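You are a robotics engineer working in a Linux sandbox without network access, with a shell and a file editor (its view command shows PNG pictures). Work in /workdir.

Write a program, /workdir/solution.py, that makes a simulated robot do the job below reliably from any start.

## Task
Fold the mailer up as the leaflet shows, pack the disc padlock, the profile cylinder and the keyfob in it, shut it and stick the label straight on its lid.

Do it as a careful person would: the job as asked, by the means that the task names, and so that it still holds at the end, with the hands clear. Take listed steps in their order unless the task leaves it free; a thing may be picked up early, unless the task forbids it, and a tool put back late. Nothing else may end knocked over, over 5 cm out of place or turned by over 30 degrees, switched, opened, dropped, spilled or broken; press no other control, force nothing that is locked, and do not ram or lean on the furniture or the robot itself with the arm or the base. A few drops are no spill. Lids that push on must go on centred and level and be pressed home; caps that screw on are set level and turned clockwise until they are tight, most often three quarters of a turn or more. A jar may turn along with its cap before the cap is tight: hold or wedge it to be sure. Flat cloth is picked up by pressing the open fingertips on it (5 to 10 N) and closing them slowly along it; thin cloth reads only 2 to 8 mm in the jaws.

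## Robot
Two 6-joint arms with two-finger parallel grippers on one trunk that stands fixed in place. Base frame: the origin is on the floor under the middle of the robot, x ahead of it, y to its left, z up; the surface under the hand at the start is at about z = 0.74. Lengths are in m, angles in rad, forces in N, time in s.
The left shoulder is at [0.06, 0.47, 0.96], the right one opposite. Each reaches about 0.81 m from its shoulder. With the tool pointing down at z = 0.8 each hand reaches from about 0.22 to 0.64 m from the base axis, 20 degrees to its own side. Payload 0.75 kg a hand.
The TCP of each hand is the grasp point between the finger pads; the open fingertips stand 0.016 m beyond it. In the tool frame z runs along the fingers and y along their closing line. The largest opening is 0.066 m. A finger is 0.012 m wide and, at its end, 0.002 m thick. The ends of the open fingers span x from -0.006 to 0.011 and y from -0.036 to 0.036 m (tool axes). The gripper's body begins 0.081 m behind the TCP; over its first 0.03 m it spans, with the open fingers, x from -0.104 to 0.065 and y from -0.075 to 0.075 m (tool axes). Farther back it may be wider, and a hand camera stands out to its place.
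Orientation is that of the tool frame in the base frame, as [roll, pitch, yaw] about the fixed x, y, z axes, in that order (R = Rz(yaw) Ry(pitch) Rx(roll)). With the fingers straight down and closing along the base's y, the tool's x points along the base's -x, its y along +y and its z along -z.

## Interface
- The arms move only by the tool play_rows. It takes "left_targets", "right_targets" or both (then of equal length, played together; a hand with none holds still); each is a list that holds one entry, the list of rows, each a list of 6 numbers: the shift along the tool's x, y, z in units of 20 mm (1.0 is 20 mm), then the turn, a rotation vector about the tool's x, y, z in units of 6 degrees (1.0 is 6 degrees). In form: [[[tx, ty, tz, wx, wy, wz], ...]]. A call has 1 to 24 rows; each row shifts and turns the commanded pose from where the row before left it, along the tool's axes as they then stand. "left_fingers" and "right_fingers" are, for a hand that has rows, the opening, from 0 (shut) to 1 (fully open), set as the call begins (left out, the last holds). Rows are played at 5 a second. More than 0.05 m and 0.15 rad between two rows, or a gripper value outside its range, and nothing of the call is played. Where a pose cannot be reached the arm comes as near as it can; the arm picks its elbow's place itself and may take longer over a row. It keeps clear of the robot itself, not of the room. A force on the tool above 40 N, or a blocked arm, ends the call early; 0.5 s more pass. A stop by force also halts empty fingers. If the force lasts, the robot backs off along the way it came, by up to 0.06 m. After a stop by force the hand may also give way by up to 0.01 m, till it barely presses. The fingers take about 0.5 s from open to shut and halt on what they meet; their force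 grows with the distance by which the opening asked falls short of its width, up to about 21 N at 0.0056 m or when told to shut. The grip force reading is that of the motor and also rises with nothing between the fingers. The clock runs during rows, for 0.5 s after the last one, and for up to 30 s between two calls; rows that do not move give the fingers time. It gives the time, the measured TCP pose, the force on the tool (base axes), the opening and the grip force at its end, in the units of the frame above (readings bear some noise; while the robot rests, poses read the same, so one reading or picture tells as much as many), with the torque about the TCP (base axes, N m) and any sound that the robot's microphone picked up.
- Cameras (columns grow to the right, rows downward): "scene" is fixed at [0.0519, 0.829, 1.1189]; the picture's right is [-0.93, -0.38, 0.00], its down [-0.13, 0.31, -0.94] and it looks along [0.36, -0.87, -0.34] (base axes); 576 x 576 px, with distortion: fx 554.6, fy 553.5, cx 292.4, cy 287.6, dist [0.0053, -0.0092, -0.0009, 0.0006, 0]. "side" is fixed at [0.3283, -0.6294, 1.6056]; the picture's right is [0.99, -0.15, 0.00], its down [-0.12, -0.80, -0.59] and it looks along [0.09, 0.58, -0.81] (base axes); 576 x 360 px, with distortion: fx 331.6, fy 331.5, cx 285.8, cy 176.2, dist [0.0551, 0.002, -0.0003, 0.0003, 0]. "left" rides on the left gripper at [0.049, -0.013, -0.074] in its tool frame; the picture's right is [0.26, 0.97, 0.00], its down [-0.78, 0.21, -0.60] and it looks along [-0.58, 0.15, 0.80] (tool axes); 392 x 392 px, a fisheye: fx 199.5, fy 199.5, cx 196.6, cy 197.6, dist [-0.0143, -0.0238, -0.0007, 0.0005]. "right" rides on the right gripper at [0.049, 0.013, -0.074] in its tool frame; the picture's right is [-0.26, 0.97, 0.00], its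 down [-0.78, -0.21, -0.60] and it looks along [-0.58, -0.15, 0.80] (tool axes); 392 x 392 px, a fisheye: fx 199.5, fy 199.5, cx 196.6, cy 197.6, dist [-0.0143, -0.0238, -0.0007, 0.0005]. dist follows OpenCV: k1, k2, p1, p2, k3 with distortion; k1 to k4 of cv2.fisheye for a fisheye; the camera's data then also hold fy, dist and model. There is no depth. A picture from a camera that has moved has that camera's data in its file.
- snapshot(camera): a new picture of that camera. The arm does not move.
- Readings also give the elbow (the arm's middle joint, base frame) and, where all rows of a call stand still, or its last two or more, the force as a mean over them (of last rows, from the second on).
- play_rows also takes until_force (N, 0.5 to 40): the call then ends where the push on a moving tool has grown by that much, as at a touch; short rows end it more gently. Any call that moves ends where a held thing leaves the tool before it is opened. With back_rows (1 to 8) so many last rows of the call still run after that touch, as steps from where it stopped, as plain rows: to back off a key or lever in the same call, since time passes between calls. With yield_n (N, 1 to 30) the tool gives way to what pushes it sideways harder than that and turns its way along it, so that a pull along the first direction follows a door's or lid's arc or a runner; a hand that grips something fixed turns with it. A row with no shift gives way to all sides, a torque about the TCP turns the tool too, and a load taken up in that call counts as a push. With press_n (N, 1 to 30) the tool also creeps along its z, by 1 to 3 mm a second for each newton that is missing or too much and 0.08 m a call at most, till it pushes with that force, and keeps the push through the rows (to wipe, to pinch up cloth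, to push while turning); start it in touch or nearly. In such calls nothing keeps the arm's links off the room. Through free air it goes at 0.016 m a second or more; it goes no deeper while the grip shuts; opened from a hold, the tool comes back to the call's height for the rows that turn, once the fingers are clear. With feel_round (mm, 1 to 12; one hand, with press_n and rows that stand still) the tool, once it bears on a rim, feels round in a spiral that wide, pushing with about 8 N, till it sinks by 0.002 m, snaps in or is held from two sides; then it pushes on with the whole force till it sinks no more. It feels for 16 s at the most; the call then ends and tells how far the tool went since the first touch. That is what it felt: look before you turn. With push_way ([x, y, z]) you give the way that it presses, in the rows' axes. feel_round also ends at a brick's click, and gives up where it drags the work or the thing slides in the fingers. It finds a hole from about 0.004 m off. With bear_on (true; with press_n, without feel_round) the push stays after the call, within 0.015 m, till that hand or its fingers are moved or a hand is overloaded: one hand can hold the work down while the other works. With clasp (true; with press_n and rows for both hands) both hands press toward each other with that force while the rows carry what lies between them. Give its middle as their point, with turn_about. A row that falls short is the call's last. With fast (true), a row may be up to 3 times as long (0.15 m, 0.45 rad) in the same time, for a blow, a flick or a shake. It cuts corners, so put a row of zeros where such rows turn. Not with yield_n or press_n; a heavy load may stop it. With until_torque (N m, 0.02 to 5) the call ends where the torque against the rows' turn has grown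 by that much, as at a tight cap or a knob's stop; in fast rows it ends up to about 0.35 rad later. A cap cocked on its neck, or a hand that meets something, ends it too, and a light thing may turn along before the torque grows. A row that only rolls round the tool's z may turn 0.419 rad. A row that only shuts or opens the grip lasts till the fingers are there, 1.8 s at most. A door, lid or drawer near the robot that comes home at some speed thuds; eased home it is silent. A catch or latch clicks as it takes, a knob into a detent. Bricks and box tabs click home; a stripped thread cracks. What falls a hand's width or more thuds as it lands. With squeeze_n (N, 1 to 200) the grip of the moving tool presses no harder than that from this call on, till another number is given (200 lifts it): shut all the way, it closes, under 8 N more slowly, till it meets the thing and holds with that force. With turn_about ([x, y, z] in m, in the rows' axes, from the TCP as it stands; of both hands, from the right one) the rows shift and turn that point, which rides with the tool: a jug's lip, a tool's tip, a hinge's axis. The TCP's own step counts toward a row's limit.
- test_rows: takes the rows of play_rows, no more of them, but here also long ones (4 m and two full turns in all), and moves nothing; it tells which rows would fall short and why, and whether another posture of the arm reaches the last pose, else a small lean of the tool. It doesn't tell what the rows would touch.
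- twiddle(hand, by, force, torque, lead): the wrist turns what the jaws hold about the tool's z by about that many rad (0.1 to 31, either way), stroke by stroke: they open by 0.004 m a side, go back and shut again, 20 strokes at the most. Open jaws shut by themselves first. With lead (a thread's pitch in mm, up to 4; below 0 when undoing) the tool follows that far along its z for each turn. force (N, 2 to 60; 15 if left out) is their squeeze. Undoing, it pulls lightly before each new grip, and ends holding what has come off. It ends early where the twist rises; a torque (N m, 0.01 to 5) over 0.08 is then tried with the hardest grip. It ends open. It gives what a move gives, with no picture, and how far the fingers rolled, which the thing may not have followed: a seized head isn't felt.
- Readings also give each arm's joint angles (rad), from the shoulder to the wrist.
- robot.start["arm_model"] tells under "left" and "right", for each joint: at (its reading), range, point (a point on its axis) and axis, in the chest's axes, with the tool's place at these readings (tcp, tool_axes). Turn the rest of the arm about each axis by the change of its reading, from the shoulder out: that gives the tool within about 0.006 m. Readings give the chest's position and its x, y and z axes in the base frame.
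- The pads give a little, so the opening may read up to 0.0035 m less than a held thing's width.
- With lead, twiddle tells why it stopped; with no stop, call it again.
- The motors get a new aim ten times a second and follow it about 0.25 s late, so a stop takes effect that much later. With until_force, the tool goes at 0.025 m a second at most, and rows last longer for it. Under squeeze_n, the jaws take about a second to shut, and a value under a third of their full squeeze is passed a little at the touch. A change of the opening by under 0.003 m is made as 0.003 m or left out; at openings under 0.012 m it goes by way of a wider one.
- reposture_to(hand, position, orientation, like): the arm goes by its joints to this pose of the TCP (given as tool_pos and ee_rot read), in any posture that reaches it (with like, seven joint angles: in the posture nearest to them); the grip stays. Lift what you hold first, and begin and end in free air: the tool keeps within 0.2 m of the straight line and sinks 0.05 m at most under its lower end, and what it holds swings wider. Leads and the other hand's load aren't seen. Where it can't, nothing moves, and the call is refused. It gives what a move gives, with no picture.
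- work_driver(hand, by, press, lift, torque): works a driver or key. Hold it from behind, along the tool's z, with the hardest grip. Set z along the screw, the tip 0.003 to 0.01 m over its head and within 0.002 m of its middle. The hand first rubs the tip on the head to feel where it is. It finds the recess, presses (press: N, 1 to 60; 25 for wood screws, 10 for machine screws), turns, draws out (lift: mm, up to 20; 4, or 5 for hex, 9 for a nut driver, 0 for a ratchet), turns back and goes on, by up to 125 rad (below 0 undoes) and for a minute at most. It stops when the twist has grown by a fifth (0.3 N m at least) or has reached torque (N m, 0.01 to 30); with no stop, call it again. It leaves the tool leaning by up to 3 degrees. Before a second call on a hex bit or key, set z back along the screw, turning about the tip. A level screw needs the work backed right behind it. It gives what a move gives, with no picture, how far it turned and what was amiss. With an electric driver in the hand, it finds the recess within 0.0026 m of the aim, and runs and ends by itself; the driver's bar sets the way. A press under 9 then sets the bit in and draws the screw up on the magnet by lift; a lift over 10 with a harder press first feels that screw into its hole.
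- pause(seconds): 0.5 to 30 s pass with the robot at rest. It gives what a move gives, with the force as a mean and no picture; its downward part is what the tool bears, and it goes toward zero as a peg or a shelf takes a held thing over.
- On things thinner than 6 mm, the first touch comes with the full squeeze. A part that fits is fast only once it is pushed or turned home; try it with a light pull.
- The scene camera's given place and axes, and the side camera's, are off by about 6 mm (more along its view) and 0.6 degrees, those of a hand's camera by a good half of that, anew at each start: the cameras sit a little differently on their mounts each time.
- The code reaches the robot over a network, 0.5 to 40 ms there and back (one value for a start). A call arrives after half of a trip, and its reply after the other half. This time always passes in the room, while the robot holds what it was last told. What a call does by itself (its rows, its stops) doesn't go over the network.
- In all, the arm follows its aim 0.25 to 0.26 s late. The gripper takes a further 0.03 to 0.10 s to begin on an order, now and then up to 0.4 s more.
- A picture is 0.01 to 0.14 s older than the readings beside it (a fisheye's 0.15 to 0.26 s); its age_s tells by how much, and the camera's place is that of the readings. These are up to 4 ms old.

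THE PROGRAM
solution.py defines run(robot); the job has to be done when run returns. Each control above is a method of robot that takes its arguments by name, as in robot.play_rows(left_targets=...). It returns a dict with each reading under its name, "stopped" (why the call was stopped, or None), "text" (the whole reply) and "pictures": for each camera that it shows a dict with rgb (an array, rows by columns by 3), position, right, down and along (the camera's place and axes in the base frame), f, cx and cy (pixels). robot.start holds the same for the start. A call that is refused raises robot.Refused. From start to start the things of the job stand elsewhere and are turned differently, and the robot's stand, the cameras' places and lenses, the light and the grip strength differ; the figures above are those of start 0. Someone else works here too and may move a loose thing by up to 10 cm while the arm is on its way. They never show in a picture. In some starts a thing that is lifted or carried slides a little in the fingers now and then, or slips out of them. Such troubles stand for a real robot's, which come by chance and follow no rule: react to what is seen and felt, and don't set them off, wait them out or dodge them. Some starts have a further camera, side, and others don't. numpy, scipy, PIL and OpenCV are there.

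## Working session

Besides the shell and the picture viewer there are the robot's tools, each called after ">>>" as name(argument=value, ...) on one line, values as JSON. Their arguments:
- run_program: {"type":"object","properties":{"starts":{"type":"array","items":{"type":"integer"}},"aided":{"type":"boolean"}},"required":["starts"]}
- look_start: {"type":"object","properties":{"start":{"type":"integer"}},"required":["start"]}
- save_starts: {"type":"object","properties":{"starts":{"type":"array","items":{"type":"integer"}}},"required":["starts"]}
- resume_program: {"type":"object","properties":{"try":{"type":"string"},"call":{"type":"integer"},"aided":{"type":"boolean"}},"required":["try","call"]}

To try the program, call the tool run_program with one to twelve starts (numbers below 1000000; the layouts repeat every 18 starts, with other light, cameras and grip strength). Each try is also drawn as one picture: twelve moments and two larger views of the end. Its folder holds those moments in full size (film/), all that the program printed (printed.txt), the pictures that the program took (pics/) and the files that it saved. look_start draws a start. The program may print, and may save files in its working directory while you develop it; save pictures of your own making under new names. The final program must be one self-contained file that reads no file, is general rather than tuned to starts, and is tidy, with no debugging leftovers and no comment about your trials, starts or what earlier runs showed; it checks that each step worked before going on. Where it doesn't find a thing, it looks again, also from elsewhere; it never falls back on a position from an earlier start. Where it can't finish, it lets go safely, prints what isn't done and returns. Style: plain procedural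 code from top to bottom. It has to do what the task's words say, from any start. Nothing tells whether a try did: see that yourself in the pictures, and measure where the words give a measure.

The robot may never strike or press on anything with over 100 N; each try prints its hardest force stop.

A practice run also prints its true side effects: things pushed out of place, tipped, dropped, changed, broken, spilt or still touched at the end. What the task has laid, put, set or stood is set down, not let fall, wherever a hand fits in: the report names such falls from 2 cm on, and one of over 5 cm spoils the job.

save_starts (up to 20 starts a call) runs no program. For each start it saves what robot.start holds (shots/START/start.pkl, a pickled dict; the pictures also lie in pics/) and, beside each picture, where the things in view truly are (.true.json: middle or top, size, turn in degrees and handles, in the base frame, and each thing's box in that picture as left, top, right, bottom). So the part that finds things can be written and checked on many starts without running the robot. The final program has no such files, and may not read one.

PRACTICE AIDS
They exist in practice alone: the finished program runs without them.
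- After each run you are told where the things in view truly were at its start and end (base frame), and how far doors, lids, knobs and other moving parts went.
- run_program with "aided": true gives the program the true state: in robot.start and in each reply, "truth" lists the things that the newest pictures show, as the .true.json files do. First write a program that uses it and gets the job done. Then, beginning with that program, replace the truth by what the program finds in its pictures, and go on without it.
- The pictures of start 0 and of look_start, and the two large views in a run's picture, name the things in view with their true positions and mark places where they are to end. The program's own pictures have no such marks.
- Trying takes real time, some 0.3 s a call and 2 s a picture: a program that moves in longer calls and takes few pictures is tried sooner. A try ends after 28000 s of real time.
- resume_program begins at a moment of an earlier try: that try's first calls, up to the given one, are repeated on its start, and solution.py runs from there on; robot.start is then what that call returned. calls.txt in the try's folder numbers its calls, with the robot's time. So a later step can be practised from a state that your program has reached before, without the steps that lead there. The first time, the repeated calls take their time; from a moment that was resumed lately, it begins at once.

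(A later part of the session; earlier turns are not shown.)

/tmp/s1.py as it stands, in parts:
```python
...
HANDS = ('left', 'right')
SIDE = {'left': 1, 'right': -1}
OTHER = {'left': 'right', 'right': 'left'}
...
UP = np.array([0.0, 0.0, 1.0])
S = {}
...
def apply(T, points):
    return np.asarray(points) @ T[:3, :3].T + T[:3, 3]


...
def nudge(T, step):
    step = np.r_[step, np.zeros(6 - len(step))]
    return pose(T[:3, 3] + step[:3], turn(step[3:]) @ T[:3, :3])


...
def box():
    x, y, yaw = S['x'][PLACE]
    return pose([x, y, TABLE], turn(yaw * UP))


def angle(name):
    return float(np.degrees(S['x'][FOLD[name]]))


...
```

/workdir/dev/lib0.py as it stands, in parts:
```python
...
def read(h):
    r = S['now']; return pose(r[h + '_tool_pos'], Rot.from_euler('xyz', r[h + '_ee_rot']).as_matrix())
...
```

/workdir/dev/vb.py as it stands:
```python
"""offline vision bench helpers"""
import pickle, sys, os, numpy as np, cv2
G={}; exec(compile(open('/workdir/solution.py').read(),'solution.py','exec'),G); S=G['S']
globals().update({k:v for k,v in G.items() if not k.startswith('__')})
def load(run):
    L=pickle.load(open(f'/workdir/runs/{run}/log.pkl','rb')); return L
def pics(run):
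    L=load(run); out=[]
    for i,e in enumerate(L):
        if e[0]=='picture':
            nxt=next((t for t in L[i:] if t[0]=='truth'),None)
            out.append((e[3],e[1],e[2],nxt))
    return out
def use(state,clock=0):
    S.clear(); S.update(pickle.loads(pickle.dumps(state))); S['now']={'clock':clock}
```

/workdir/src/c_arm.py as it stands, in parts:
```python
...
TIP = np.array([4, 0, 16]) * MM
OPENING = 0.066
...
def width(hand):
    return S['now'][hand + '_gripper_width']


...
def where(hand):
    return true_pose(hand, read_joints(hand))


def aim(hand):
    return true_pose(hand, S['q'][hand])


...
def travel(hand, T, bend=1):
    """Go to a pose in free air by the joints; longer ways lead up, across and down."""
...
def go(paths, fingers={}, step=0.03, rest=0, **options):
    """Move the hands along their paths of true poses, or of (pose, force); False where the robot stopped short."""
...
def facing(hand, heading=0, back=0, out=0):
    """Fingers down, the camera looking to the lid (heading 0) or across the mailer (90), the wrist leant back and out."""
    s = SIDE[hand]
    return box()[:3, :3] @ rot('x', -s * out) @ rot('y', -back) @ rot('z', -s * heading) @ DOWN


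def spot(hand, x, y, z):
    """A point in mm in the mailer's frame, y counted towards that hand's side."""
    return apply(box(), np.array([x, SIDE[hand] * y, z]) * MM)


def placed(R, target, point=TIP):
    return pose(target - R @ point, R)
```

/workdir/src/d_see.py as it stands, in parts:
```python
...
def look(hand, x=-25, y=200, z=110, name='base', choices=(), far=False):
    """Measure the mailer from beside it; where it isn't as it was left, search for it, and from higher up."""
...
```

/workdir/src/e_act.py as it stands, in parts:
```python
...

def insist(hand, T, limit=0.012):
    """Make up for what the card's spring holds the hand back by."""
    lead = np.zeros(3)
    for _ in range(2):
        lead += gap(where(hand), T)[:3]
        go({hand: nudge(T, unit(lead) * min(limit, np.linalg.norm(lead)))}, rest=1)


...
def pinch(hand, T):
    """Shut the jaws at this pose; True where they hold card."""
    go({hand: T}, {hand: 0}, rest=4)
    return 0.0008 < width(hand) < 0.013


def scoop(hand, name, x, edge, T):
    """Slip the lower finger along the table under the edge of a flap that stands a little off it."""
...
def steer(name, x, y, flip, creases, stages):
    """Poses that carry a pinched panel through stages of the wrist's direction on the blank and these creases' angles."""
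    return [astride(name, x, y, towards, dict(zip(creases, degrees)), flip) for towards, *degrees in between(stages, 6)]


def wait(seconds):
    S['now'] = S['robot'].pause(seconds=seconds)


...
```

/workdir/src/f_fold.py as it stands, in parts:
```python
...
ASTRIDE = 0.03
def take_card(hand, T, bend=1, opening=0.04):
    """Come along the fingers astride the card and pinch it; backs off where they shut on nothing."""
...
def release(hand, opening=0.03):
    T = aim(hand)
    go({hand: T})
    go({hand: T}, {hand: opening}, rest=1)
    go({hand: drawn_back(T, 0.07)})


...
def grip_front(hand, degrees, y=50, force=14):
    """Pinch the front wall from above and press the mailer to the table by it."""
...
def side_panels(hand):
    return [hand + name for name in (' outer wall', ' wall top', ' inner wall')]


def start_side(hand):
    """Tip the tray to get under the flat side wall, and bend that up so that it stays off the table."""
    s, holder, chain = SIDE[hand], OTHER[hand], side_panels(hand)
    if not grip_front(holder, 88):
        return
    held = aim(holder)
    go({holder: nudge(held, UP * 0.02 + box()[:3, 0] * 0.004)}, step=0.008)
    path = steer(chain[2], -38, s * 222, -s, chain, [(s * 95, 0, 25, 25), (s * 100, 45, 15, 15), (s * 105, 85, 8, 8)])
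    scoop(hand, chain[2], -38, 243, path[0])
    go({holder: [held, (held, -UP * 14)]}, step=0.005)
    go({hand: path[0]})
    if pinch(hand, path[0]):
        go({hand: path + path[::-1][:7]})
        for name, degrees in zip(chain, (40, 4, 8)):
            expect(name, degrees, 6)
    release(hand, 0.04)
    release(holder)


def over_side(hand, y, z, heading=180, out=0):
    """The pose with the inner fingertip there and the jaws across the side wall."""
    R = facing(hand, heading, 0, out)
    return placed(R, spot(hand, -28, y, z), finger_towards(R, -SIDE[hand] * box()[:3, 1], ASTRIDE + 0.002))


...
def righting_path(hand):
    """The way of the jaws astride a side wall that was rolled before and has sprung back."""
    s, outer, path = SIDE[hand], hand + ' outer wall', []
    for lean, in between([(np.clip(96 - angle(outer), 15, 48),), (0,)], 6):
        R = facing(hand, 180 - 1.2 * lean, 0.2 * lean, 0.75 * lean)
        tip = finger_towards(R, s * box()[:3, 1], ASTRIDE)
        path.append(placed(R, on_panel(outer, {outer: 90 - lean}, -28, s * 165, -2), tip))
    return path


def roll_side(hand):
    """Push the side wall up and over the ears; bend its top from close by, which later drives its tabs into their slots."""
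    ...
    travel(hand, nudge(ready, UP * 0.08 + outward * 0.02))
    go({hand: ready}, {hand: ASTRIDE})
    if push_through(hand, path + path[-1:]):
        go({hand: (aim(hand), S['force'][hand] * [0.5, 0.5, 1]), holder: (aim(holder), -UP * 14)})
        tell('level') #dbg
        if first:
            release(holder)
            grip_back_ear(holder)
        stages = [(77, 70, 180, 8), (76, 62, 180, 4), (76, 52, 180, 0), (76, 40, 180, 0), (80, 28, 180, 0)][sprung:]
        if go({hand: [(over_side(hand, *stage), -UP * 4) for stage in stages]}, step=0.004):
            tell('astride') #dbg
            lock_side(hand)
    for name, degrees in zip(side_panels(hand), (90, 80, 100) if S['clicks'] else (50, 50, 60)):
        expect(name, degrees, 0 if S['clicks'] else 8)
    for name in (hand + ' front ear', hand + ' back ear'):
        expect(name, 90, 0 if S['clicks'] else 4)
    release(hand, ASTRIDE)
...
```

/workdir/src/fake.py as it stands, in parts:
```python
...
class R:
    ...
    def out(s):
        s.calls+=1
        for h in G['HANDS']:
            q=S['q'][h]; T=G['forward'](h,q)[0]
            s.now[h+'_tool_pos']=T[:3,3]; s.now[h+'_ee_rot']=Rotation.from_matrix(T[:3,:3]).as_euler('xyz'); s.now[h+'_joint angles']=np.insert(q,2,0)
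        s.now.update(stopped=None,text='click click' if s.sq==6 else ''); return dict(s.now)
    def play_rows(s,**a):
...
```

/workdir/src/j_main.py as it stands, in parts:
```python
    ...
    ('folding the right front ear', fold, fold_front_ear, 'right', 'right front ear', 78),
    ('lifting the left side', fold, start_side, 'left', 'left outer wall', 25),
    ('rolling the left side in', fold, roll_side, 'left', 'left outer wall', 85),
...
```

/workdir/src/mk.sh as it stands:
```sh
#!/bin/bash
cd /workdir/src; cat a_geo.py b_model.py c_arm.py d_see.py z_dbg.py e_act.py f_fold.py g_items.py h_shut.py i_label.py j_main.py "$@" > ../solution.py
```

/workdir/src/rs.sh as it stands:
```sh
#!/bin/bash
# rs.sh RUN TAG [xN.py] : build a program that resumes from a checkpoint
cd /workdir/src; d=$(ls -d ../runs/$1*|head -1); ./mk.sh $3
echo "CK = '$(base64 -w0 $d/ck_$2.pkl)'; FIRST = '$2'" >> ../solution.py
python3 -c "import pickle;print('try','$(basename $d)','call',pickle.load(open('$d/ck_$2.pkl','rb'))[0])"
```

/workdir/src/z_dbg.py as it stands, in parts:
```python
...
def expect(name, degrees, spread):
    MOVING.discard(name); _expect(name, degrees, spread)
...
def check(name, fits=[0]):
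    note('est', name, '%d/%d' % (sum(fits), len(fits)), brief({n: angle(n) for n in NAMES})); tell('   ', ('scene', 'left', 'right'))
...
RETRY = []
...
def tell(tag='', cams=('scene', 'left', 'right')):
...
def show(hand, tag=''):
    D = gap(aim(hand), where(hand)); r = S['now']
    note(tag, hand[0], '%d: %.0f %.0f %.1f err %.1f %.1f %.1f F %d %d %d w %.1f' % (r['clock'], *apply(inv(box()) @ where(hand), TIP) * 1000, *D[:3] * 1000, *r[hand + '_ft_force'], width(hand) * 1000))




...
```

>>> resume_program(try="071_start0", call=491, aided=true)

```text
start 0: the program ran to its end; ended at 1023 s after 327 calls; force stops 0; side effects: none; picture: runs/076_start0/film.png
truly, at the start (base frame, m): mailer middle [0.303, -0.057, 0.741], turned -99.0 degrees; disc padlock middle [0.339, 0.295, 0.749], turned 136.0 degrees; mailer inside top [0.307, -0.058, 0.743], turned -99.0 degrees; profile cylinder middle [0.463, 0.396, 0.748], turned 71.0 degrees; keyfob middle [0.546, 0.231, 0.748], turned -11.0 degrees; label middle [0.437, -0.392, 0.815], turned -122.0 degrees; mailer right outer wall middle [0.282, -0.193, 0.741], turned to 0.0 degrees (shut 90.0, open 0.0); mailer right back ear middle [0.376, -0.197, 0.741], turned to 0.0 degrees (shut 90.0, open 0.0); mailer back wall middle [0.397, -0.072, 0.741], turned to -0.0 degrees (shut 90.0, open 0.0); mailer right wall top middle [0.277, -0.229, 0.741], turned to 0.0 degrees (shut 90.0, open 0.0); mailer left inner wall middle [0.335, 0.151, 0.741], turned to 0.0 degrees (shut 90.0, open 0.0); mailer right front ear middle [0.191, -0.169, 0.741], turned to -0.0 degrees (shut 90.0, open 0.0); mailer front wall middle [0.209, -0.043, 0.741], turned to 0.0 degrees (shut 90.0, open 0.0); mailer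 right inner wall middle [0.271, -0.265, 0.741], turned to 0.0 degrees (shut 90.0, open 0.0); mailer left wall top middle [0.33, 0.115, 0.741], turned to 0.0 degrees (shut 90.0, open 0.0); mailer right lid wing middle [0.472, -0.201, 0.741], turned to 0.0 degrees (shut 90.0, open 0.0)
truly, at the end (base frame, m): mailer middle [0.395, 0.089, 0.741], turned -88.0 degrees; disc padlock middle [0.343, 0.516, 0.749], turned 90.0 degrees; mailer inside top [0.399, 0.09, 0.743], turned -88.0 degrees; profile cylinder middle [0.504, 0.457, 0.748], turned 0.0 degrees; keyfob middle [0.444, 0.536, 0.748], turned 1.0 degrees; label middle [0.437, -0.392, 0.815], turned -122.0 degrees; mailer tuck flap middle [0.448, 0.091, 0.958], turned to 0.0 degrees (shut 90.0, open 0.0); mailer right lid wing middle [0.456, -0.026, 0.869], turned to -0.4 degrees (shut 90.0, open 0.0); mailer left lid wing middle [0.45, 0.208, 0.869], turned to -2.6 degrees (shut 90.0, open 0.0); mailer lid middle [0.453, 0.091, 0.868], turned to 2.5 degrees (shut 90.0, open 0.0); mailer right wall top middle [0.398, -0.011, 0.808], turned to 91.5 degrees (shut 90.0, open 0.0); mailer left wall top middle [0.392, 0.19, 0.808], turned to 93.2 degrees (shut 90.0, open 0.0); mailer right outer wall middle [0.398, -0.014, 0.775], turned to 89.6 degrees (shut 90.0, open 0.0); mailer right inner wall middle [0.398, -0.007, 0.775], turned to 87.8 degrees (shut 90.0, open 0.0); mailer right front ear middle [0.364, -0.012, 0.774], turned to 89.5 degrees (shut 90.0, open 0.0); mailer right back ear middle [0.431, -0.01, 0.773], turned to 89.6 degrees (shut 90.0, open 0.0)
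truly, parts that move: mailer right outer wall turns from 90 (shut) to 0 (open) degrees: 0 at the start, 0 to 90.4 on the way, 89.6 at the end; mailer right back ear turns from 90 (shut) to 0 (open) degrees: 0 at the start, 0 to 92.5 on the way, 89.6 at the end; mailer back wall turns from 90 (shut) to 0 (open) degrees: -0 at the start, -0 to 91.2 on the way, 90.6 at the end; mailer right wall top turns from 90 (shut) to 0 (open) degrees: 0 at the start, 0 to 98.4 on the way, 91.5 at the end; mailer left inner wall turns from 90 (shut) to 0 (open) degrees: 0 at the start, 0 to 111.3 on the way, 86.1 at the end; mailer right front ear turns from 90 (shut) to 0 (open) degrees: -0 at the start, -0 to 93.5 on the way, 89.5 at the end; mailer front wall turns from 90 (shut) to 0 (open) degrees: 0 at the start, 0 to 91.3 on the way, 89.5 at the end; mailer right inner wall turns from 90 (shut) to 0 (open) degrees: 0 at the start, 0 to 110.7 on the way, 87.8 at the end
time 1023.2 retries []
```

```bash
cat > /workdir/dev/nt.sh <<'E'
#!/bin/bash
# short notes of the last (or given) run
d=${1:+$(ls -d /workdir/runs/$1*|head -1)/}; d=${d:-$(ls -d /workdir/runs/*/|tail -1)}
grep -v " share \| est " ${d}notes.txt | sed -E 's/ (LBE|LFE|RBE|RFE|LW|RW|lid)=-?[0-9]+//g; s/ tilt 0//; s/ +/ /g; s/ [lr] [0-9]+:/:/; s/TRUE //' | cut -c1-120
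E
chmod +x /workdir/dev/nt.sh; /workdir/dev/nt.sh
```

```text
 696 == step 11 rolling the left side in
 729 level (2 -4 0) back=75 front=91 LOW=90 LWT=50 LIW=20
 750 astride (2 -4 1) back=92 front=86 LOW=90 LWT=98 LIW=62
 773 0: -28 100 20.6 err 0.2 0.0 -1.4 F 3 -3 -8 w 8.4
 773 squeezed (2 -4 -1) back=91 front=86 LOW=90 LWT=69 LIW=111
 774 0: -28 100 19.6 err 0.1 0.0 -1.0 F -6 5 2 w 8.9
 774 light (2 -4 -1) back=90 front=84 LOW=90 LWT=69 LIW=111
 776 0: -28 98 19.0 err -0.1 -1.7 -0.6 F -3 3 4 w 14.4
 776 opened (2 -3 -1) back=91 front=86 LOW=90 LWT=72 LIW=102
 777 0: -28 98 19.0 err 0.2 -0.1 -0.0 F -2 2 6 w 14.4
 777 opened (2 -3 -1) back=91 front=86 LOW=90 LWT=72 LIW=102
 778 0: -28 98 18.9 err -0.0 -0.0 -0.1 F -2 3 6 w 14.4
 778 opened (2 -3 -1) back=91 front=86 LOW=90 LWT=72 LIW=102
 782 0: -31 100 18.4 err -2.6 0.1 -3.6 F 4 -5 -9 w 8.4
 782 squeezed (1 -3 0 tilt 1) back=94 front=85 LOW=90 LWT=69 LIW=111
 784 0: -32 101 9.8 err -0.9 0.4 -2.6 F 3 -2 8 w 8.9
 784 light drag (0 -3 0) back=92 front=86 LOW=90 LWT=69 LIW=111
 787 0: -34 100 7.2 err -2.2 -0.9 -2.6 F 3 -2 6 w 14.1
 787 opened (0 -1 -1) back=91 front=84 LOW=90 LWT=70 LIW=105
 788 0: -34 100 6.9 err -0.1 -0.0 -0.3 F -1 2 6 w 14.1
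 788 opened (0 -1 -1) back=91 front=84 LOW=90 LWT=70 LIW=105
 791 0: -36 101 3.9 err -2.2 0.7 -3.1 F -2 2 3 w 17.1
 791 opened (0 -1 -1) back=91 front=84 LOW=90 LWT=70 LIW=105
 794 0: -28 101 18.9 err -0.3 0.6 -3.1 F 0 -1 -8 w 8.4
 794 squeezed (0 -3 0 tilt 1) back=95 front=86 LOW=90 LWT=69 LIW=111
 797 0: -29 101 12.2 err -0.4 -0.0 -1.7 F 0 -1 26 w 8.4
 797 hard drag (-1 -3 0) back=91 front=86 LOW=90 LWT=70 LIW=110
 800 0: -33 103 2.7 err -4.0 1.8 -9.5 F 3 -4 -2 w 10.8
 800 opened (-1 -1 -1) back=91 front=86 LOW=90 LWT=70 LIW=110
 802 0: -33 103 2.4 err -0.2 -0.2 -0.3 F 1 -1 7 w 10.6
 802 opened (-1 -1 -1) back=91 front=86 LOW=90 LWT=70 LIW=110
 803 0: -33 104 2.6 err 0.6 1.0 0.2 F 3 -1 9 w 15.0
 803 opened (-1 -2 -1) back=90 front=86 LOW=90 LWT=70 LIW=110
 827 (5 -2 0) front=85 LOW=90 LWT=70 LIW=109
 827 == step 12 locking the left side
 837 0: -3 99 71.1 err -0.1 0.6 0.0 F 0 -1 22 w 0.0
 842 2: -2 101 68.7 err 0.5 2.8 -2.3 F 4 -4 26 w 0.0
 846 pressed (5 -1 0) front=87 LOW=90 LWT=93 LIW=86
 846 == step 13 lifting the right side
 904 (5 -2 0) front=89 LOW=90 LWT=93 LIW=86 ROW=37 RWT=4 RIW=10
 904 == step 14 rolling the right side in
 939 level (4 0 0) back=92 front=89 LOW=90 LWT=93 LIW=86 ROW=90 RWT=48 RIW=23
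 943 astride (4 0 0) back=92 front=89 LOW=90 LWT=93 LIW=86 ROW=90 RWT=98 RIW=62
 966 0: -32 -99 19.1 err -4.1 0.9 -2.9 F 6 12 -7 w 8.4
 966 squeezed (3 0 0) back=90 front=89 LOW=90 LWT=93 LIW=86 ROW=90 RWT=69 RIW=111
 967 0: -33 -99 18.8 err -0.4 0.1 -0.3 F 0 -1 5 w 8.9
 967 light (3 0 0) back=91 front=89 LOW=90 LWT=93 LIW=86 ROW=90 RWT=70 RIW=110
 968 0: -35 -100 14.3 err -2.2 -0.7 -4.5 F -1 -2 3 w 12.9
 968 opened (3 -1 0) back=92 front=89 LOW=90 LWT=93 LIW=86 ROW=90 RWT=69 RIW=110
 970 0: -37 -100 11.6 err -1.7 -0.1 -2.7 F 1 3 3 w 13.1
 970 opened (3 -1 0) back=92 front=89 LOW=90 LWT=93 LIW=86 ROW=90 RWT=69 RIW=109
 971 0: -36 -101 9.7 err 0.3 -1.4 -2.0 F -4 -6 4 w 16.5
 971 opened (3 -1 0) back=91 front=89 LOW=90 LWT=93 LIW=86 ROW=90 RWT=69 RIW=109
 975 0: -29 -100 15.7 err -0.9 0.1 -6.2 F 4 6 -4 w 8.4
 975 squeezed (2 -2 -1) back=90 front=89 LOW=90 LWT=93 LIW=86 ROW=90 RWT=74 RIW=106
 977 2: -29 -99 7.3 err 0.4 0.5 -2.4 F -1 -1 8 w 8.9
 977 light drag (2 -1 -1) back=90 front=89 LOW=90 LWT=93 LIW=86 ROW=90 RWT=80 RIW=100
 979 2: -28 -99 2.7 err 0.0 0.6 -4.6 F -7 -9 0 w 10.4
 979 opened (2 -1 -1) back=91 front=89 LOW=90 LWT=93 LIW=86 ROW=90 RWT=80 RIW=99
 1003 (4 -4 0) front=90 LOW=90 LWT=93 LIW=86 ROW=90 RWT=80 RIW=99
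 1003 == step 15 locking the right side
 1013 2: -3 -99 68.9 err -0.2 -0.8 -2.1 F 1 3 23 w 0.0
 1016 pressed (4 -5 0) back=92 front=89 LOW=90 LWT=93 ROW=90 RWT=92 RIW=88
 1023 end
```

```bash
cd /workdir/dev; cat > lg2.py <<'E'
"""lg2.py RUN t0 t1 : the hands' places in the mailer's frame, with the state of the first picture after t1 (or before t0)"""
from vb import *
import glob
G['note']=lambda *a:print(*a)
run=os.path.basename(sorted(glob.glob(f'/workdir/runs/{sys.argv[1]}*'),key=len)[0]); t0,t1=map(float,sys.argv[2:4]); L=load(run)
P=[e for e in L if e[0]=='picture']; use(next((e for e in P if e[3]>t0+0.5),P[-1])[2]); last={}
for e in L:
    if e[0]=='move' and t0<=e[1]['clock']<=t1:
        S['now']=e[1]; S['q']=e[2]
        for h in HANDS:
            v=np.r_[e[2][h],width(h)/10]
            if h not in last or abs(last[h]-v).max()>1e-4: show(h,'STOP' if e[1]['stopped'] else '')
            last[h]=v
E
python3 lg2.py 071_start0 965 993 | tail -22; ls ../runs/071_start0/film
```

```text
 l 965: -13 126 63.6 err 6.1 4.4 2.9 F -4 11 16 w 30.2
 r 965: -64 -34 45.1 err -0.9 -1.2 -2.9 F 0 -6 17 w 2.3
 l 966: -15 117 66.3 err 6.2 2.7 3.8 F -1 11 17 w 30.0
 l 967: -17 106 68.7 err 6.1 -2.3 5.1 F 1 8 18 w 29.6
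 l 968: -19 100 68.7 err 5.8 -2.3 4.6 F 1 6 18 w 29.8
 l 969: -21 93 68.2 err 5.6 -2.4 4.2 F 3 6 17 w 30.0
 l 970: -23 88 67.3 err 5.1 -1.3 3.9 F 3 6 16 w 30.2
 r 975: -61 -33 46.0 err 2.4 0.3 -2.0 F 3 3 0 w 30.0
 r 976: -63 -73 105.0 err 0.2 0.5 -0.3 F 6 7 -4 w 30.0
 r 978: -64 -74 257.7 err 2.4 3.2 88.5 F 0 2 -5 w 30.0
 r 979: -64 -74 361.4 err -0.0 -0.2 103.6 F -8 -10 -5 w 30.0
 r 981: -26 -129 349.7 err 30.4 -47.4 -14.5 F -5 -14 -6 w 30.0
 r 982: -6 -97 228.8 err 17.8 33.3 -121.0 F 0 1 2 w 30.0
 r 983: -6 -99 105.4 err -0.1 -2.1 -123.4 F 0 0 2 w 30.0
 r 984: 8 -98 82.4 err 0.9 0.1 -0.2 F -5 -9 1 w 40.1
 r 985: 25 -100 46.9 err 1.0 -0.3 0.2 F -6 -8 2 w 40.1
 r 986: 28 -102 46.5 err 3.7 -1.5 -0.1 F -5 -10 2 w 2.3
STOP l 991: -23 87 67.7 err 4.9 -7.9 39.6 F -1 3 6 w 30.8
 l 992: -23 88 67.9 err -0.1 0.2 0.1 F -3 1 1 w 30.2
 r 992: 23 -102 40.9 err -0.0 0.0 0.1 F -3 -6 0 w 2.3
00_0s.png
01_53s.png
02_100s.png
03_154s.png
04_259s.png
05_373s.png
06_541s.png
07_624s.png
08_731s.png
09_850s.png
10_972s.png
11_1105s.png
```

```bash
cd /workdir/dev; python3 lg2.py 071_start2 432 462 | cut -c1-80; python3 lg2.py 071_start1 818 838 | cut -c1-80
```

```text
 l 433: -23 199 111.1 err 0.5 0.5 1.2 F 4 -3 -2 w 65.8
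 r 433: -23 -21 3.5 err 0.8 0.6 0.3 F -1 -1 17 w 0.0
 l 435: -23 198 321.6 err 2.9 -1.7 112.5 F 1 0 -4 w 65.8
 l 437: -95 132 334.2 err -68.9 -58.4 12.1 F 6 -4 4 w 65.8
 l 438: -97 132 219.4 err -2.2 0.2 -114.8 F 0 0 3 w 65.8
 l 439: -96 134 98.3 err 1.0 1.4 -121.1 F 1 0 3 w 65.8
 l 441: -97 133 14.6 err -2.1 0.7 -0.4 F 1 0 3 w 65.8
 l 442: -97 134 9.7 err -2.2 1.1 0.7 F -5 7 26 w 65.8
STOP l 444: -97 134 9.7 err -1.9 6.9 -0.1 F 2 0 6 w 65.8
 l 449: -95 79 80.1 err 0.3 -3.7 -20.2 F 0 0 -6 w 65.8
 r 449: -25 -22 3.5 err -0.9 -3.4 0.2 F 0 1 11 w 0.0
 l 453: -96 82 329.1 err 1.7 -3.0 121.4 F 1 0 -4 w 65.8
 l 454: -97 141 378.8 err -1.5 65.5 46.6 F 5 -3 4 w 65.8
 l 455: -99 142 288.5 err -2.1 1.1 -90.4 F 0 0 2 w 65.8
 l 456: -98 142 192.5 err 1.2 0.3 -95.9 F 1 0 3 w 65.8
 l 457: -96 143 96.0 err 1.4 0.9 -96.4 F 1 0 2 w 65.8
 l 458: -96 142 35.9 err -0.5 -1.2 -0.3 F 0 1 2 w 65.8
 l 459: -96 122 25.0 err -1.0 0.6 -1.3 F -2 2 3 w 65.8
 l 461: -104 117 25.1 err 1.8 -2.2 0.6 F 5 -4 0 w 2.0
 l 818: -59 50 68.0 err -0.3 -0.5 0.1 F 1 -1 -4 w 2.5
 r 818: -28 -229 368.5 err -0.7 -47.4 39.5 F 8 4 4 w 66.1
 r 819: -34 -231 282.8 err -6.2 -1.9 -85.8 F 0 0 3 w 66.1
 r 820: -37 -230 188.6 err -2.8 0.8 -94.2 F 0 0 2 w 66.1
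 r 821: -40 -227 95.0 err -3.5 2.4 -93.7 F 1 0 3 w 66.1
 r 822: -40 -227 34.5 err -2.4 0.3 -1.7 F 0 0 2 w 66.1
 r 823: -38 -206 25.3 err -0.4 -0.3 -0.9 F -5 -4 3 w 66.1
 l 826: -62 50 47.7 err 0.6 0.1 -0.3 F -2 0 16 w 2.5
 r 827: -38 -206 37.2 err 0.2 -0.2 -1.6 F 5 4 -6 w 66.1
 r 829: -42 -202 38.9 err -4.1 2.7 -0.0 F 4 3 1 w 2.0
 r 834: -40 -155 99.8 err -1.9 2.4 -3.8 F 7 13 -8 w 2.0
 r 836: -38 -157 102.4 err 0.1 0.3 -1.2 F 6 8 -3 w 40.0
 r 837: -50 -170 172.2 err 1.1 1.3 1.1 F 1 0 -5 w 40.0
```

```bash
cd /workdir/src; python3 - <<'E'
s=open('f_fold.py').read()
a=s.index('def start_side'); b=s.index('def over_side')
s=s[:a]+'''def start_side(hand):
    """Tip the tray to get under the flat side wall, and bend that up so that it stays off the table."""
    s, holder, chain = SIDE[hand], OTHER[hand], side_panels(hand)
    if not grip_front(holder, 88):
        return
    flat, held = angle(chain[0]) < 12, aim(holder)
    first = (s * 95, 0, 25, 25) if flat else (s * 97, angle(chain[0]), 10, 15)
    path = steer(chain[2], -38, s * 222, -s, chain, [first, (s * 100, 45, 15, 15), (s * 105, 85, 8, 8)])
    if flat:
        go({holder: nudge(held, UP * 0.02 + box()[:3, 0] * 0.004)}, step=0.008)
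        scoop(hand, chain[2], -38, 243, path[0])
        go({holder: [held, (held, -UP * 17)]}, step=0.005)
        go({hand: path[0]})
    if pinch(hand, path[0]) if flat else take_card(hand, path[0], 1, OPENING):
        go({hand: path})
        tell('top') #dbg
        go({hand: path[::-1][:7]})
        for name, degrees in zip(chain, (40, 4, 8)):
            expect(name, degrees, 6)
    release(hand, 0.04)
    release(holder)


'''+s[b:]
s=s.replace("-28, s * 165, -2), tip))","-28, s * 155, -2), tip))")
a=s.index("        stages = [(77, 70, 180, 8)")
s=s[:a]+'''        stages = [(77, 70, 180, 8), (76, 62, 180, 4), (76, 52, 180, 0), (76, 40, 180, 0), (80, 28, 180, 0)][2 * sprung:]
        if go({hand: [(over_side(hand, *stage), -UP * 4) for stage in stages]}, step=0.004) and arrived(hand, 0.012):
            tell('astride') #dbg
            wait(15)
            seat_tabs(hand)
    for name, degrees in zip(side_panels(hand), (90, 80, 100) if S['clicks'] else (50, 50, 60)):
        expect(name, degrees, 0 if S['clicks'] else 8)
    for name in (hand + ' front ear', hand + ' back ear'):
        expect(name, 90, 0 if S['clicks'] else 4)
    release(hand, ASTRIDE)
    release(holder)


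def seat_tabs(hand):
    """Squeeze the rolled wall so that its tabs cross the floor, then drag them down, lightly and hard, into their slots."""
    T = placed(facing(hand, 180, 0, 0), spot(hand, -28, 100, 15))
    for opening in (ASTRIDE, 0.016):
        go({hand: T}, {hand: opening})
        go({hand: [T, nudge(T, UP * 0.003), nudge(T, UP * 0.007)]}, {hand: 0}, rest=3)
        show(hand); tell('squeezed') #dbg
        if not 0.006 < width(hand) < 0.012:
            return
        squeezed = where(hand)
        go({hand: squeezed}, {hand: 0}, rest=1, squeeze_n=6)
        for depth, squeeze, push in ((0.004, 6, 8), (0.009, 18, 22)):
            if not S['clicks']:
                go({hand: (nudge(squeezed, -UP * depth), -UP * push)}, {hand: 0}, rest=1, squeeze_n=squeeze)
                show(hand, S['clicks']); tell('dragged') #dbg
        go({hand: (where(hand), -UP * 2)}, {hand: 0.0105}, rest=3)
        go({hand: where(hand)}, {hand: 0.016}, rest=1, squeeze_n=200)
        show(hand, S['clicks']); tell('opened') #dbg
        if S['clicks']:
            return


def press_side(hand):
    """Press on the rolled wall's top till its tabs have clicked all the way home."""
    T = placed(facing(hand, 90, 20, 0), spot(hand, -3, 97, 71))
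    travel(hand, nudge(T, UP * 0.03))
    go({hand: nudge(T, UP * 0.008)}, {hand: 0}, rest=2)
    for force in (19, 24, 28, 32):
        go({hand: [T, (T, -UP * force)]}, step=0.004, rest=1)
        show(hand, S['clicks']) #dbg
        go({hand: [T, nudge(T, UP * 0.008)]})
        if S['clicks'] >= 2:
            break
    go({hand: nudge(T, UP * 0.04)})
    for name in (side_panels(hand) + [hand + ' front ear', hand + ' back ear']) * (S['clicks'] > 0):
        expect(name, 90, 0)
    tell('pressed') #dbg
    return S['clicks'] > 0


def seen_folded(hand, name, least, choices):
    """Look at the panel from both sides; True where it stands at that angle at least."""
    pictures = look(hand, name=name, choices=choices), look(OTHER[hand])
    fits = np.concatenate([picture['fits'][name] for picture in pictures])
    check(name, fits) #dbg
    if angle(name) < least or fits.sum() < 0.45 * len(fits): RETRY.append(name) #dbg
    return angle(name) >= least and fits.sum() >= 0.45 * len(fits)


def fold(step, hand, name, least):
    """Do a folding step till its panel is seen to stay folded."""
    for _ in range(4):
        step(hand)
        if seen_folded(hand, name, least, [{name: degrees} for degrees in (0, 18, 36, 54, 72, 90)]):
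            return True
    return False


def lock_side(hand):
    shapes = [dict(zip(side_panels(hand), degrees)) for degrees in ((40, 4, 8), (45, 18, 30), (35, 20, 65), (50, 50, 60), (90, 72, 106))]
    for _ in range(5):
        roll_side(hand)
        if seen_folded(hand, hand + ' outer wall', 75, shapes):
            if press_side(hand):
                return True
            seen_folded(hand, hand + ' outer wall', 75, shapes)
    return False
'''
open('f_fold.py','w').write(s)
s=open('e_act.py').read()
s=s.replace('''def insist(''','''def arrived(hand, within):
    return np.linalg.norm(apply(where(hand), TIP) - apply(aim(hand), TIP)) < within


def insist(''')
open('e_act.py','w').write(s)
s=open('j_main.py').read()
for h in ('left','right'):
    s=s.replace("""    ('rolling the %s side in', fold, roll_side, '%s', '%s outer wall', 85),
    ('locking the %s side', press_side, '%s'),
"""%((h,)*5),"""    ('rolling the %s side in', lock_side, '%s'),
"""%(h,h))
s=s.replace("outer wall', 25)","outer wall', 29)")
open('j_main.py','w').write(s)
s=open('fake.py').read()
s=s.replace("text='click click' if s.sq==6","text='click click' if s.sq==18")
open('fake.py','w').write(s)
E
./mk.sh; python3 fake.py 3 15 | sed -n '/step 10/,$p'
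```

```text
== step 10
== step 11
   415.7 CLOSE left inner wall left -1 [-28. 100.  22.]
   421.2 REPOSE tuck left 13 [-27.  99. 100.]
   437.7 NEAR LIMIT/JUMP left [-16. 142.  43.] [ 0.42  0.35  2.28  1.42  0.46 -3.  ] [ 0.02  0.09 -0.01  0.17 -0.03 -0.17]
   440.4 CLOSE left wing left 6 [-17. 130.  46.]
   478.0 CLOSE left inner wall left -1 [-28. 100.  22.]
   480.0 CLOSE left inner wall left 1 [-28. 100.  45.]
   483.5 REPOSE tuck left 13 [-27.  99. 100.]
   500.0 NEAR LIMIT/JUMP left [-16. 142.  43.] [ 0.42  0.35  2.28  1.42  0.46 -3.  ] [ 0.02  0.09 -0.01  0.17 -0.03 -0.17]
   502.7 CLOSE left wing left 6 [-17. 130.  46.]
   540.3 CLOSE left inner wall left -1 [-28. 100.  22.]
   545.8 REPOSE tuck left 13 [-27.  99. 100.]
   562.3 NEAR LIMIT/JUMP left [-16. 142.  43.] [ 0.42  0.35  2.28  1.42  0.46 -3.  ] [ 0.02  0.09 -0.01  0.17 -0.03 -0.17]
   565.0 CLOSE left wing left 6 [-17. 130.  46.]
   602.6 CLOSE left inner wall left -1 [-28. 100.  22.]
   608.1 REPOSE tuck left 13 [-27.  99. 100.]
   624.6 NEAR LIMIT/JUMP left [-16. 142.  43.] [ 0.42  0.35  2.28  1.42  0.46 -3.  ] [ 0.02  0.09 -0.01  0.17 -0.03 -0.17]
   627.3 CLOSE left wing left 6 [-17. 130.  46.]
   664.9 CLOSE left inner wall left -1 [-28. 100.  22.]
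   670.4 REPOSE tuck left 13 [-27.  99. 100.]
Stopped at rolling the left side in: it did not work. Not done: rolling the left side in, lifting the right side, rolling the right side in, packing the profile cylinder, packing the keyfob, packing the disc padlock, folding the right wing, folding the left wing, shutting the lid, sticking the label on.
time 674.8 retries ['left outer wall', 'left outer wall', 'left outer wall', 'left outer wall', 'left outer wall']
calls 800 time 674.8
```

```bash
cd /workdir; ls; ls src dev; wc -l src/*.py; cat mk.sh rs.sh
```

```text
dev
pics
runs
shots
solution.py
src
start0
v
dev:
dbg.py
dry.py
e1.py
e2.py
e3.py
e4.py
e5.py
grip0.py
i1.py
i2.py
kin0.py
l.txt
l1.py
lb1.py
lg.py
lg2.py
lib0.py
model1.py
mont.py
mov0.py
nt.sh
p_ear.py
p_ear2.py
p_front.py
p_front2.py
pk.py
plan.py
r.txt
rect.py
refit.py
rp1.py
t.py
t1.py
t10.py
t11.py
t12.py
t13.py
t14.py
t15.py
t2.py
t3.py
t4.py
t5.py
t6.py
t7.py
t8.py
t9.py
tau.py
util.py
vb.py
vb1.py
vb2.py
vb3.py
vb4.py
vb5.py
vis0.py

src:
a_geo.py
b_model.py
c_arm.py
d_right.png
d_scene.png
d_see.py
e_act.py
f_fold.py
fake.py
g_items.py
h_shut.py
i_label.py
j_main.py
mk.sh
old
rs.sh
x16.py
x17.py
x18.py
x19.py
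x20.py
x21.py
x22.py
x23.py
x24.py
x25.py
x26.py
x27.py
z_dbg.py
    74 src/a_geo.py
    78 src/b_model.py
   224 src/c_arm.py
   335 src/d_see.py
   183 src/e_act.py
   294 src/f_fold.py
    42 src/fake.py
   205 src/g_items.py
    98 src/h_shut.py
   132 src/i_label.py
    59 src/j_main.py
    39 src/x16.py
    16 src/x17.py
     1 src/x18.py
     6 src/x19.py
    18 src/x20.py
    19 src/x21.py
    25 src/x22.py
    43 src/x23.py
    18 src/x24.py
    18 src/x25.py
    56 src/x26.py
    22 src/x27.py
   166 src/z_dbg.py
  2171 totalcat: mk.sh: No such file or directory
cat: rs.sh: No such file or directory
```

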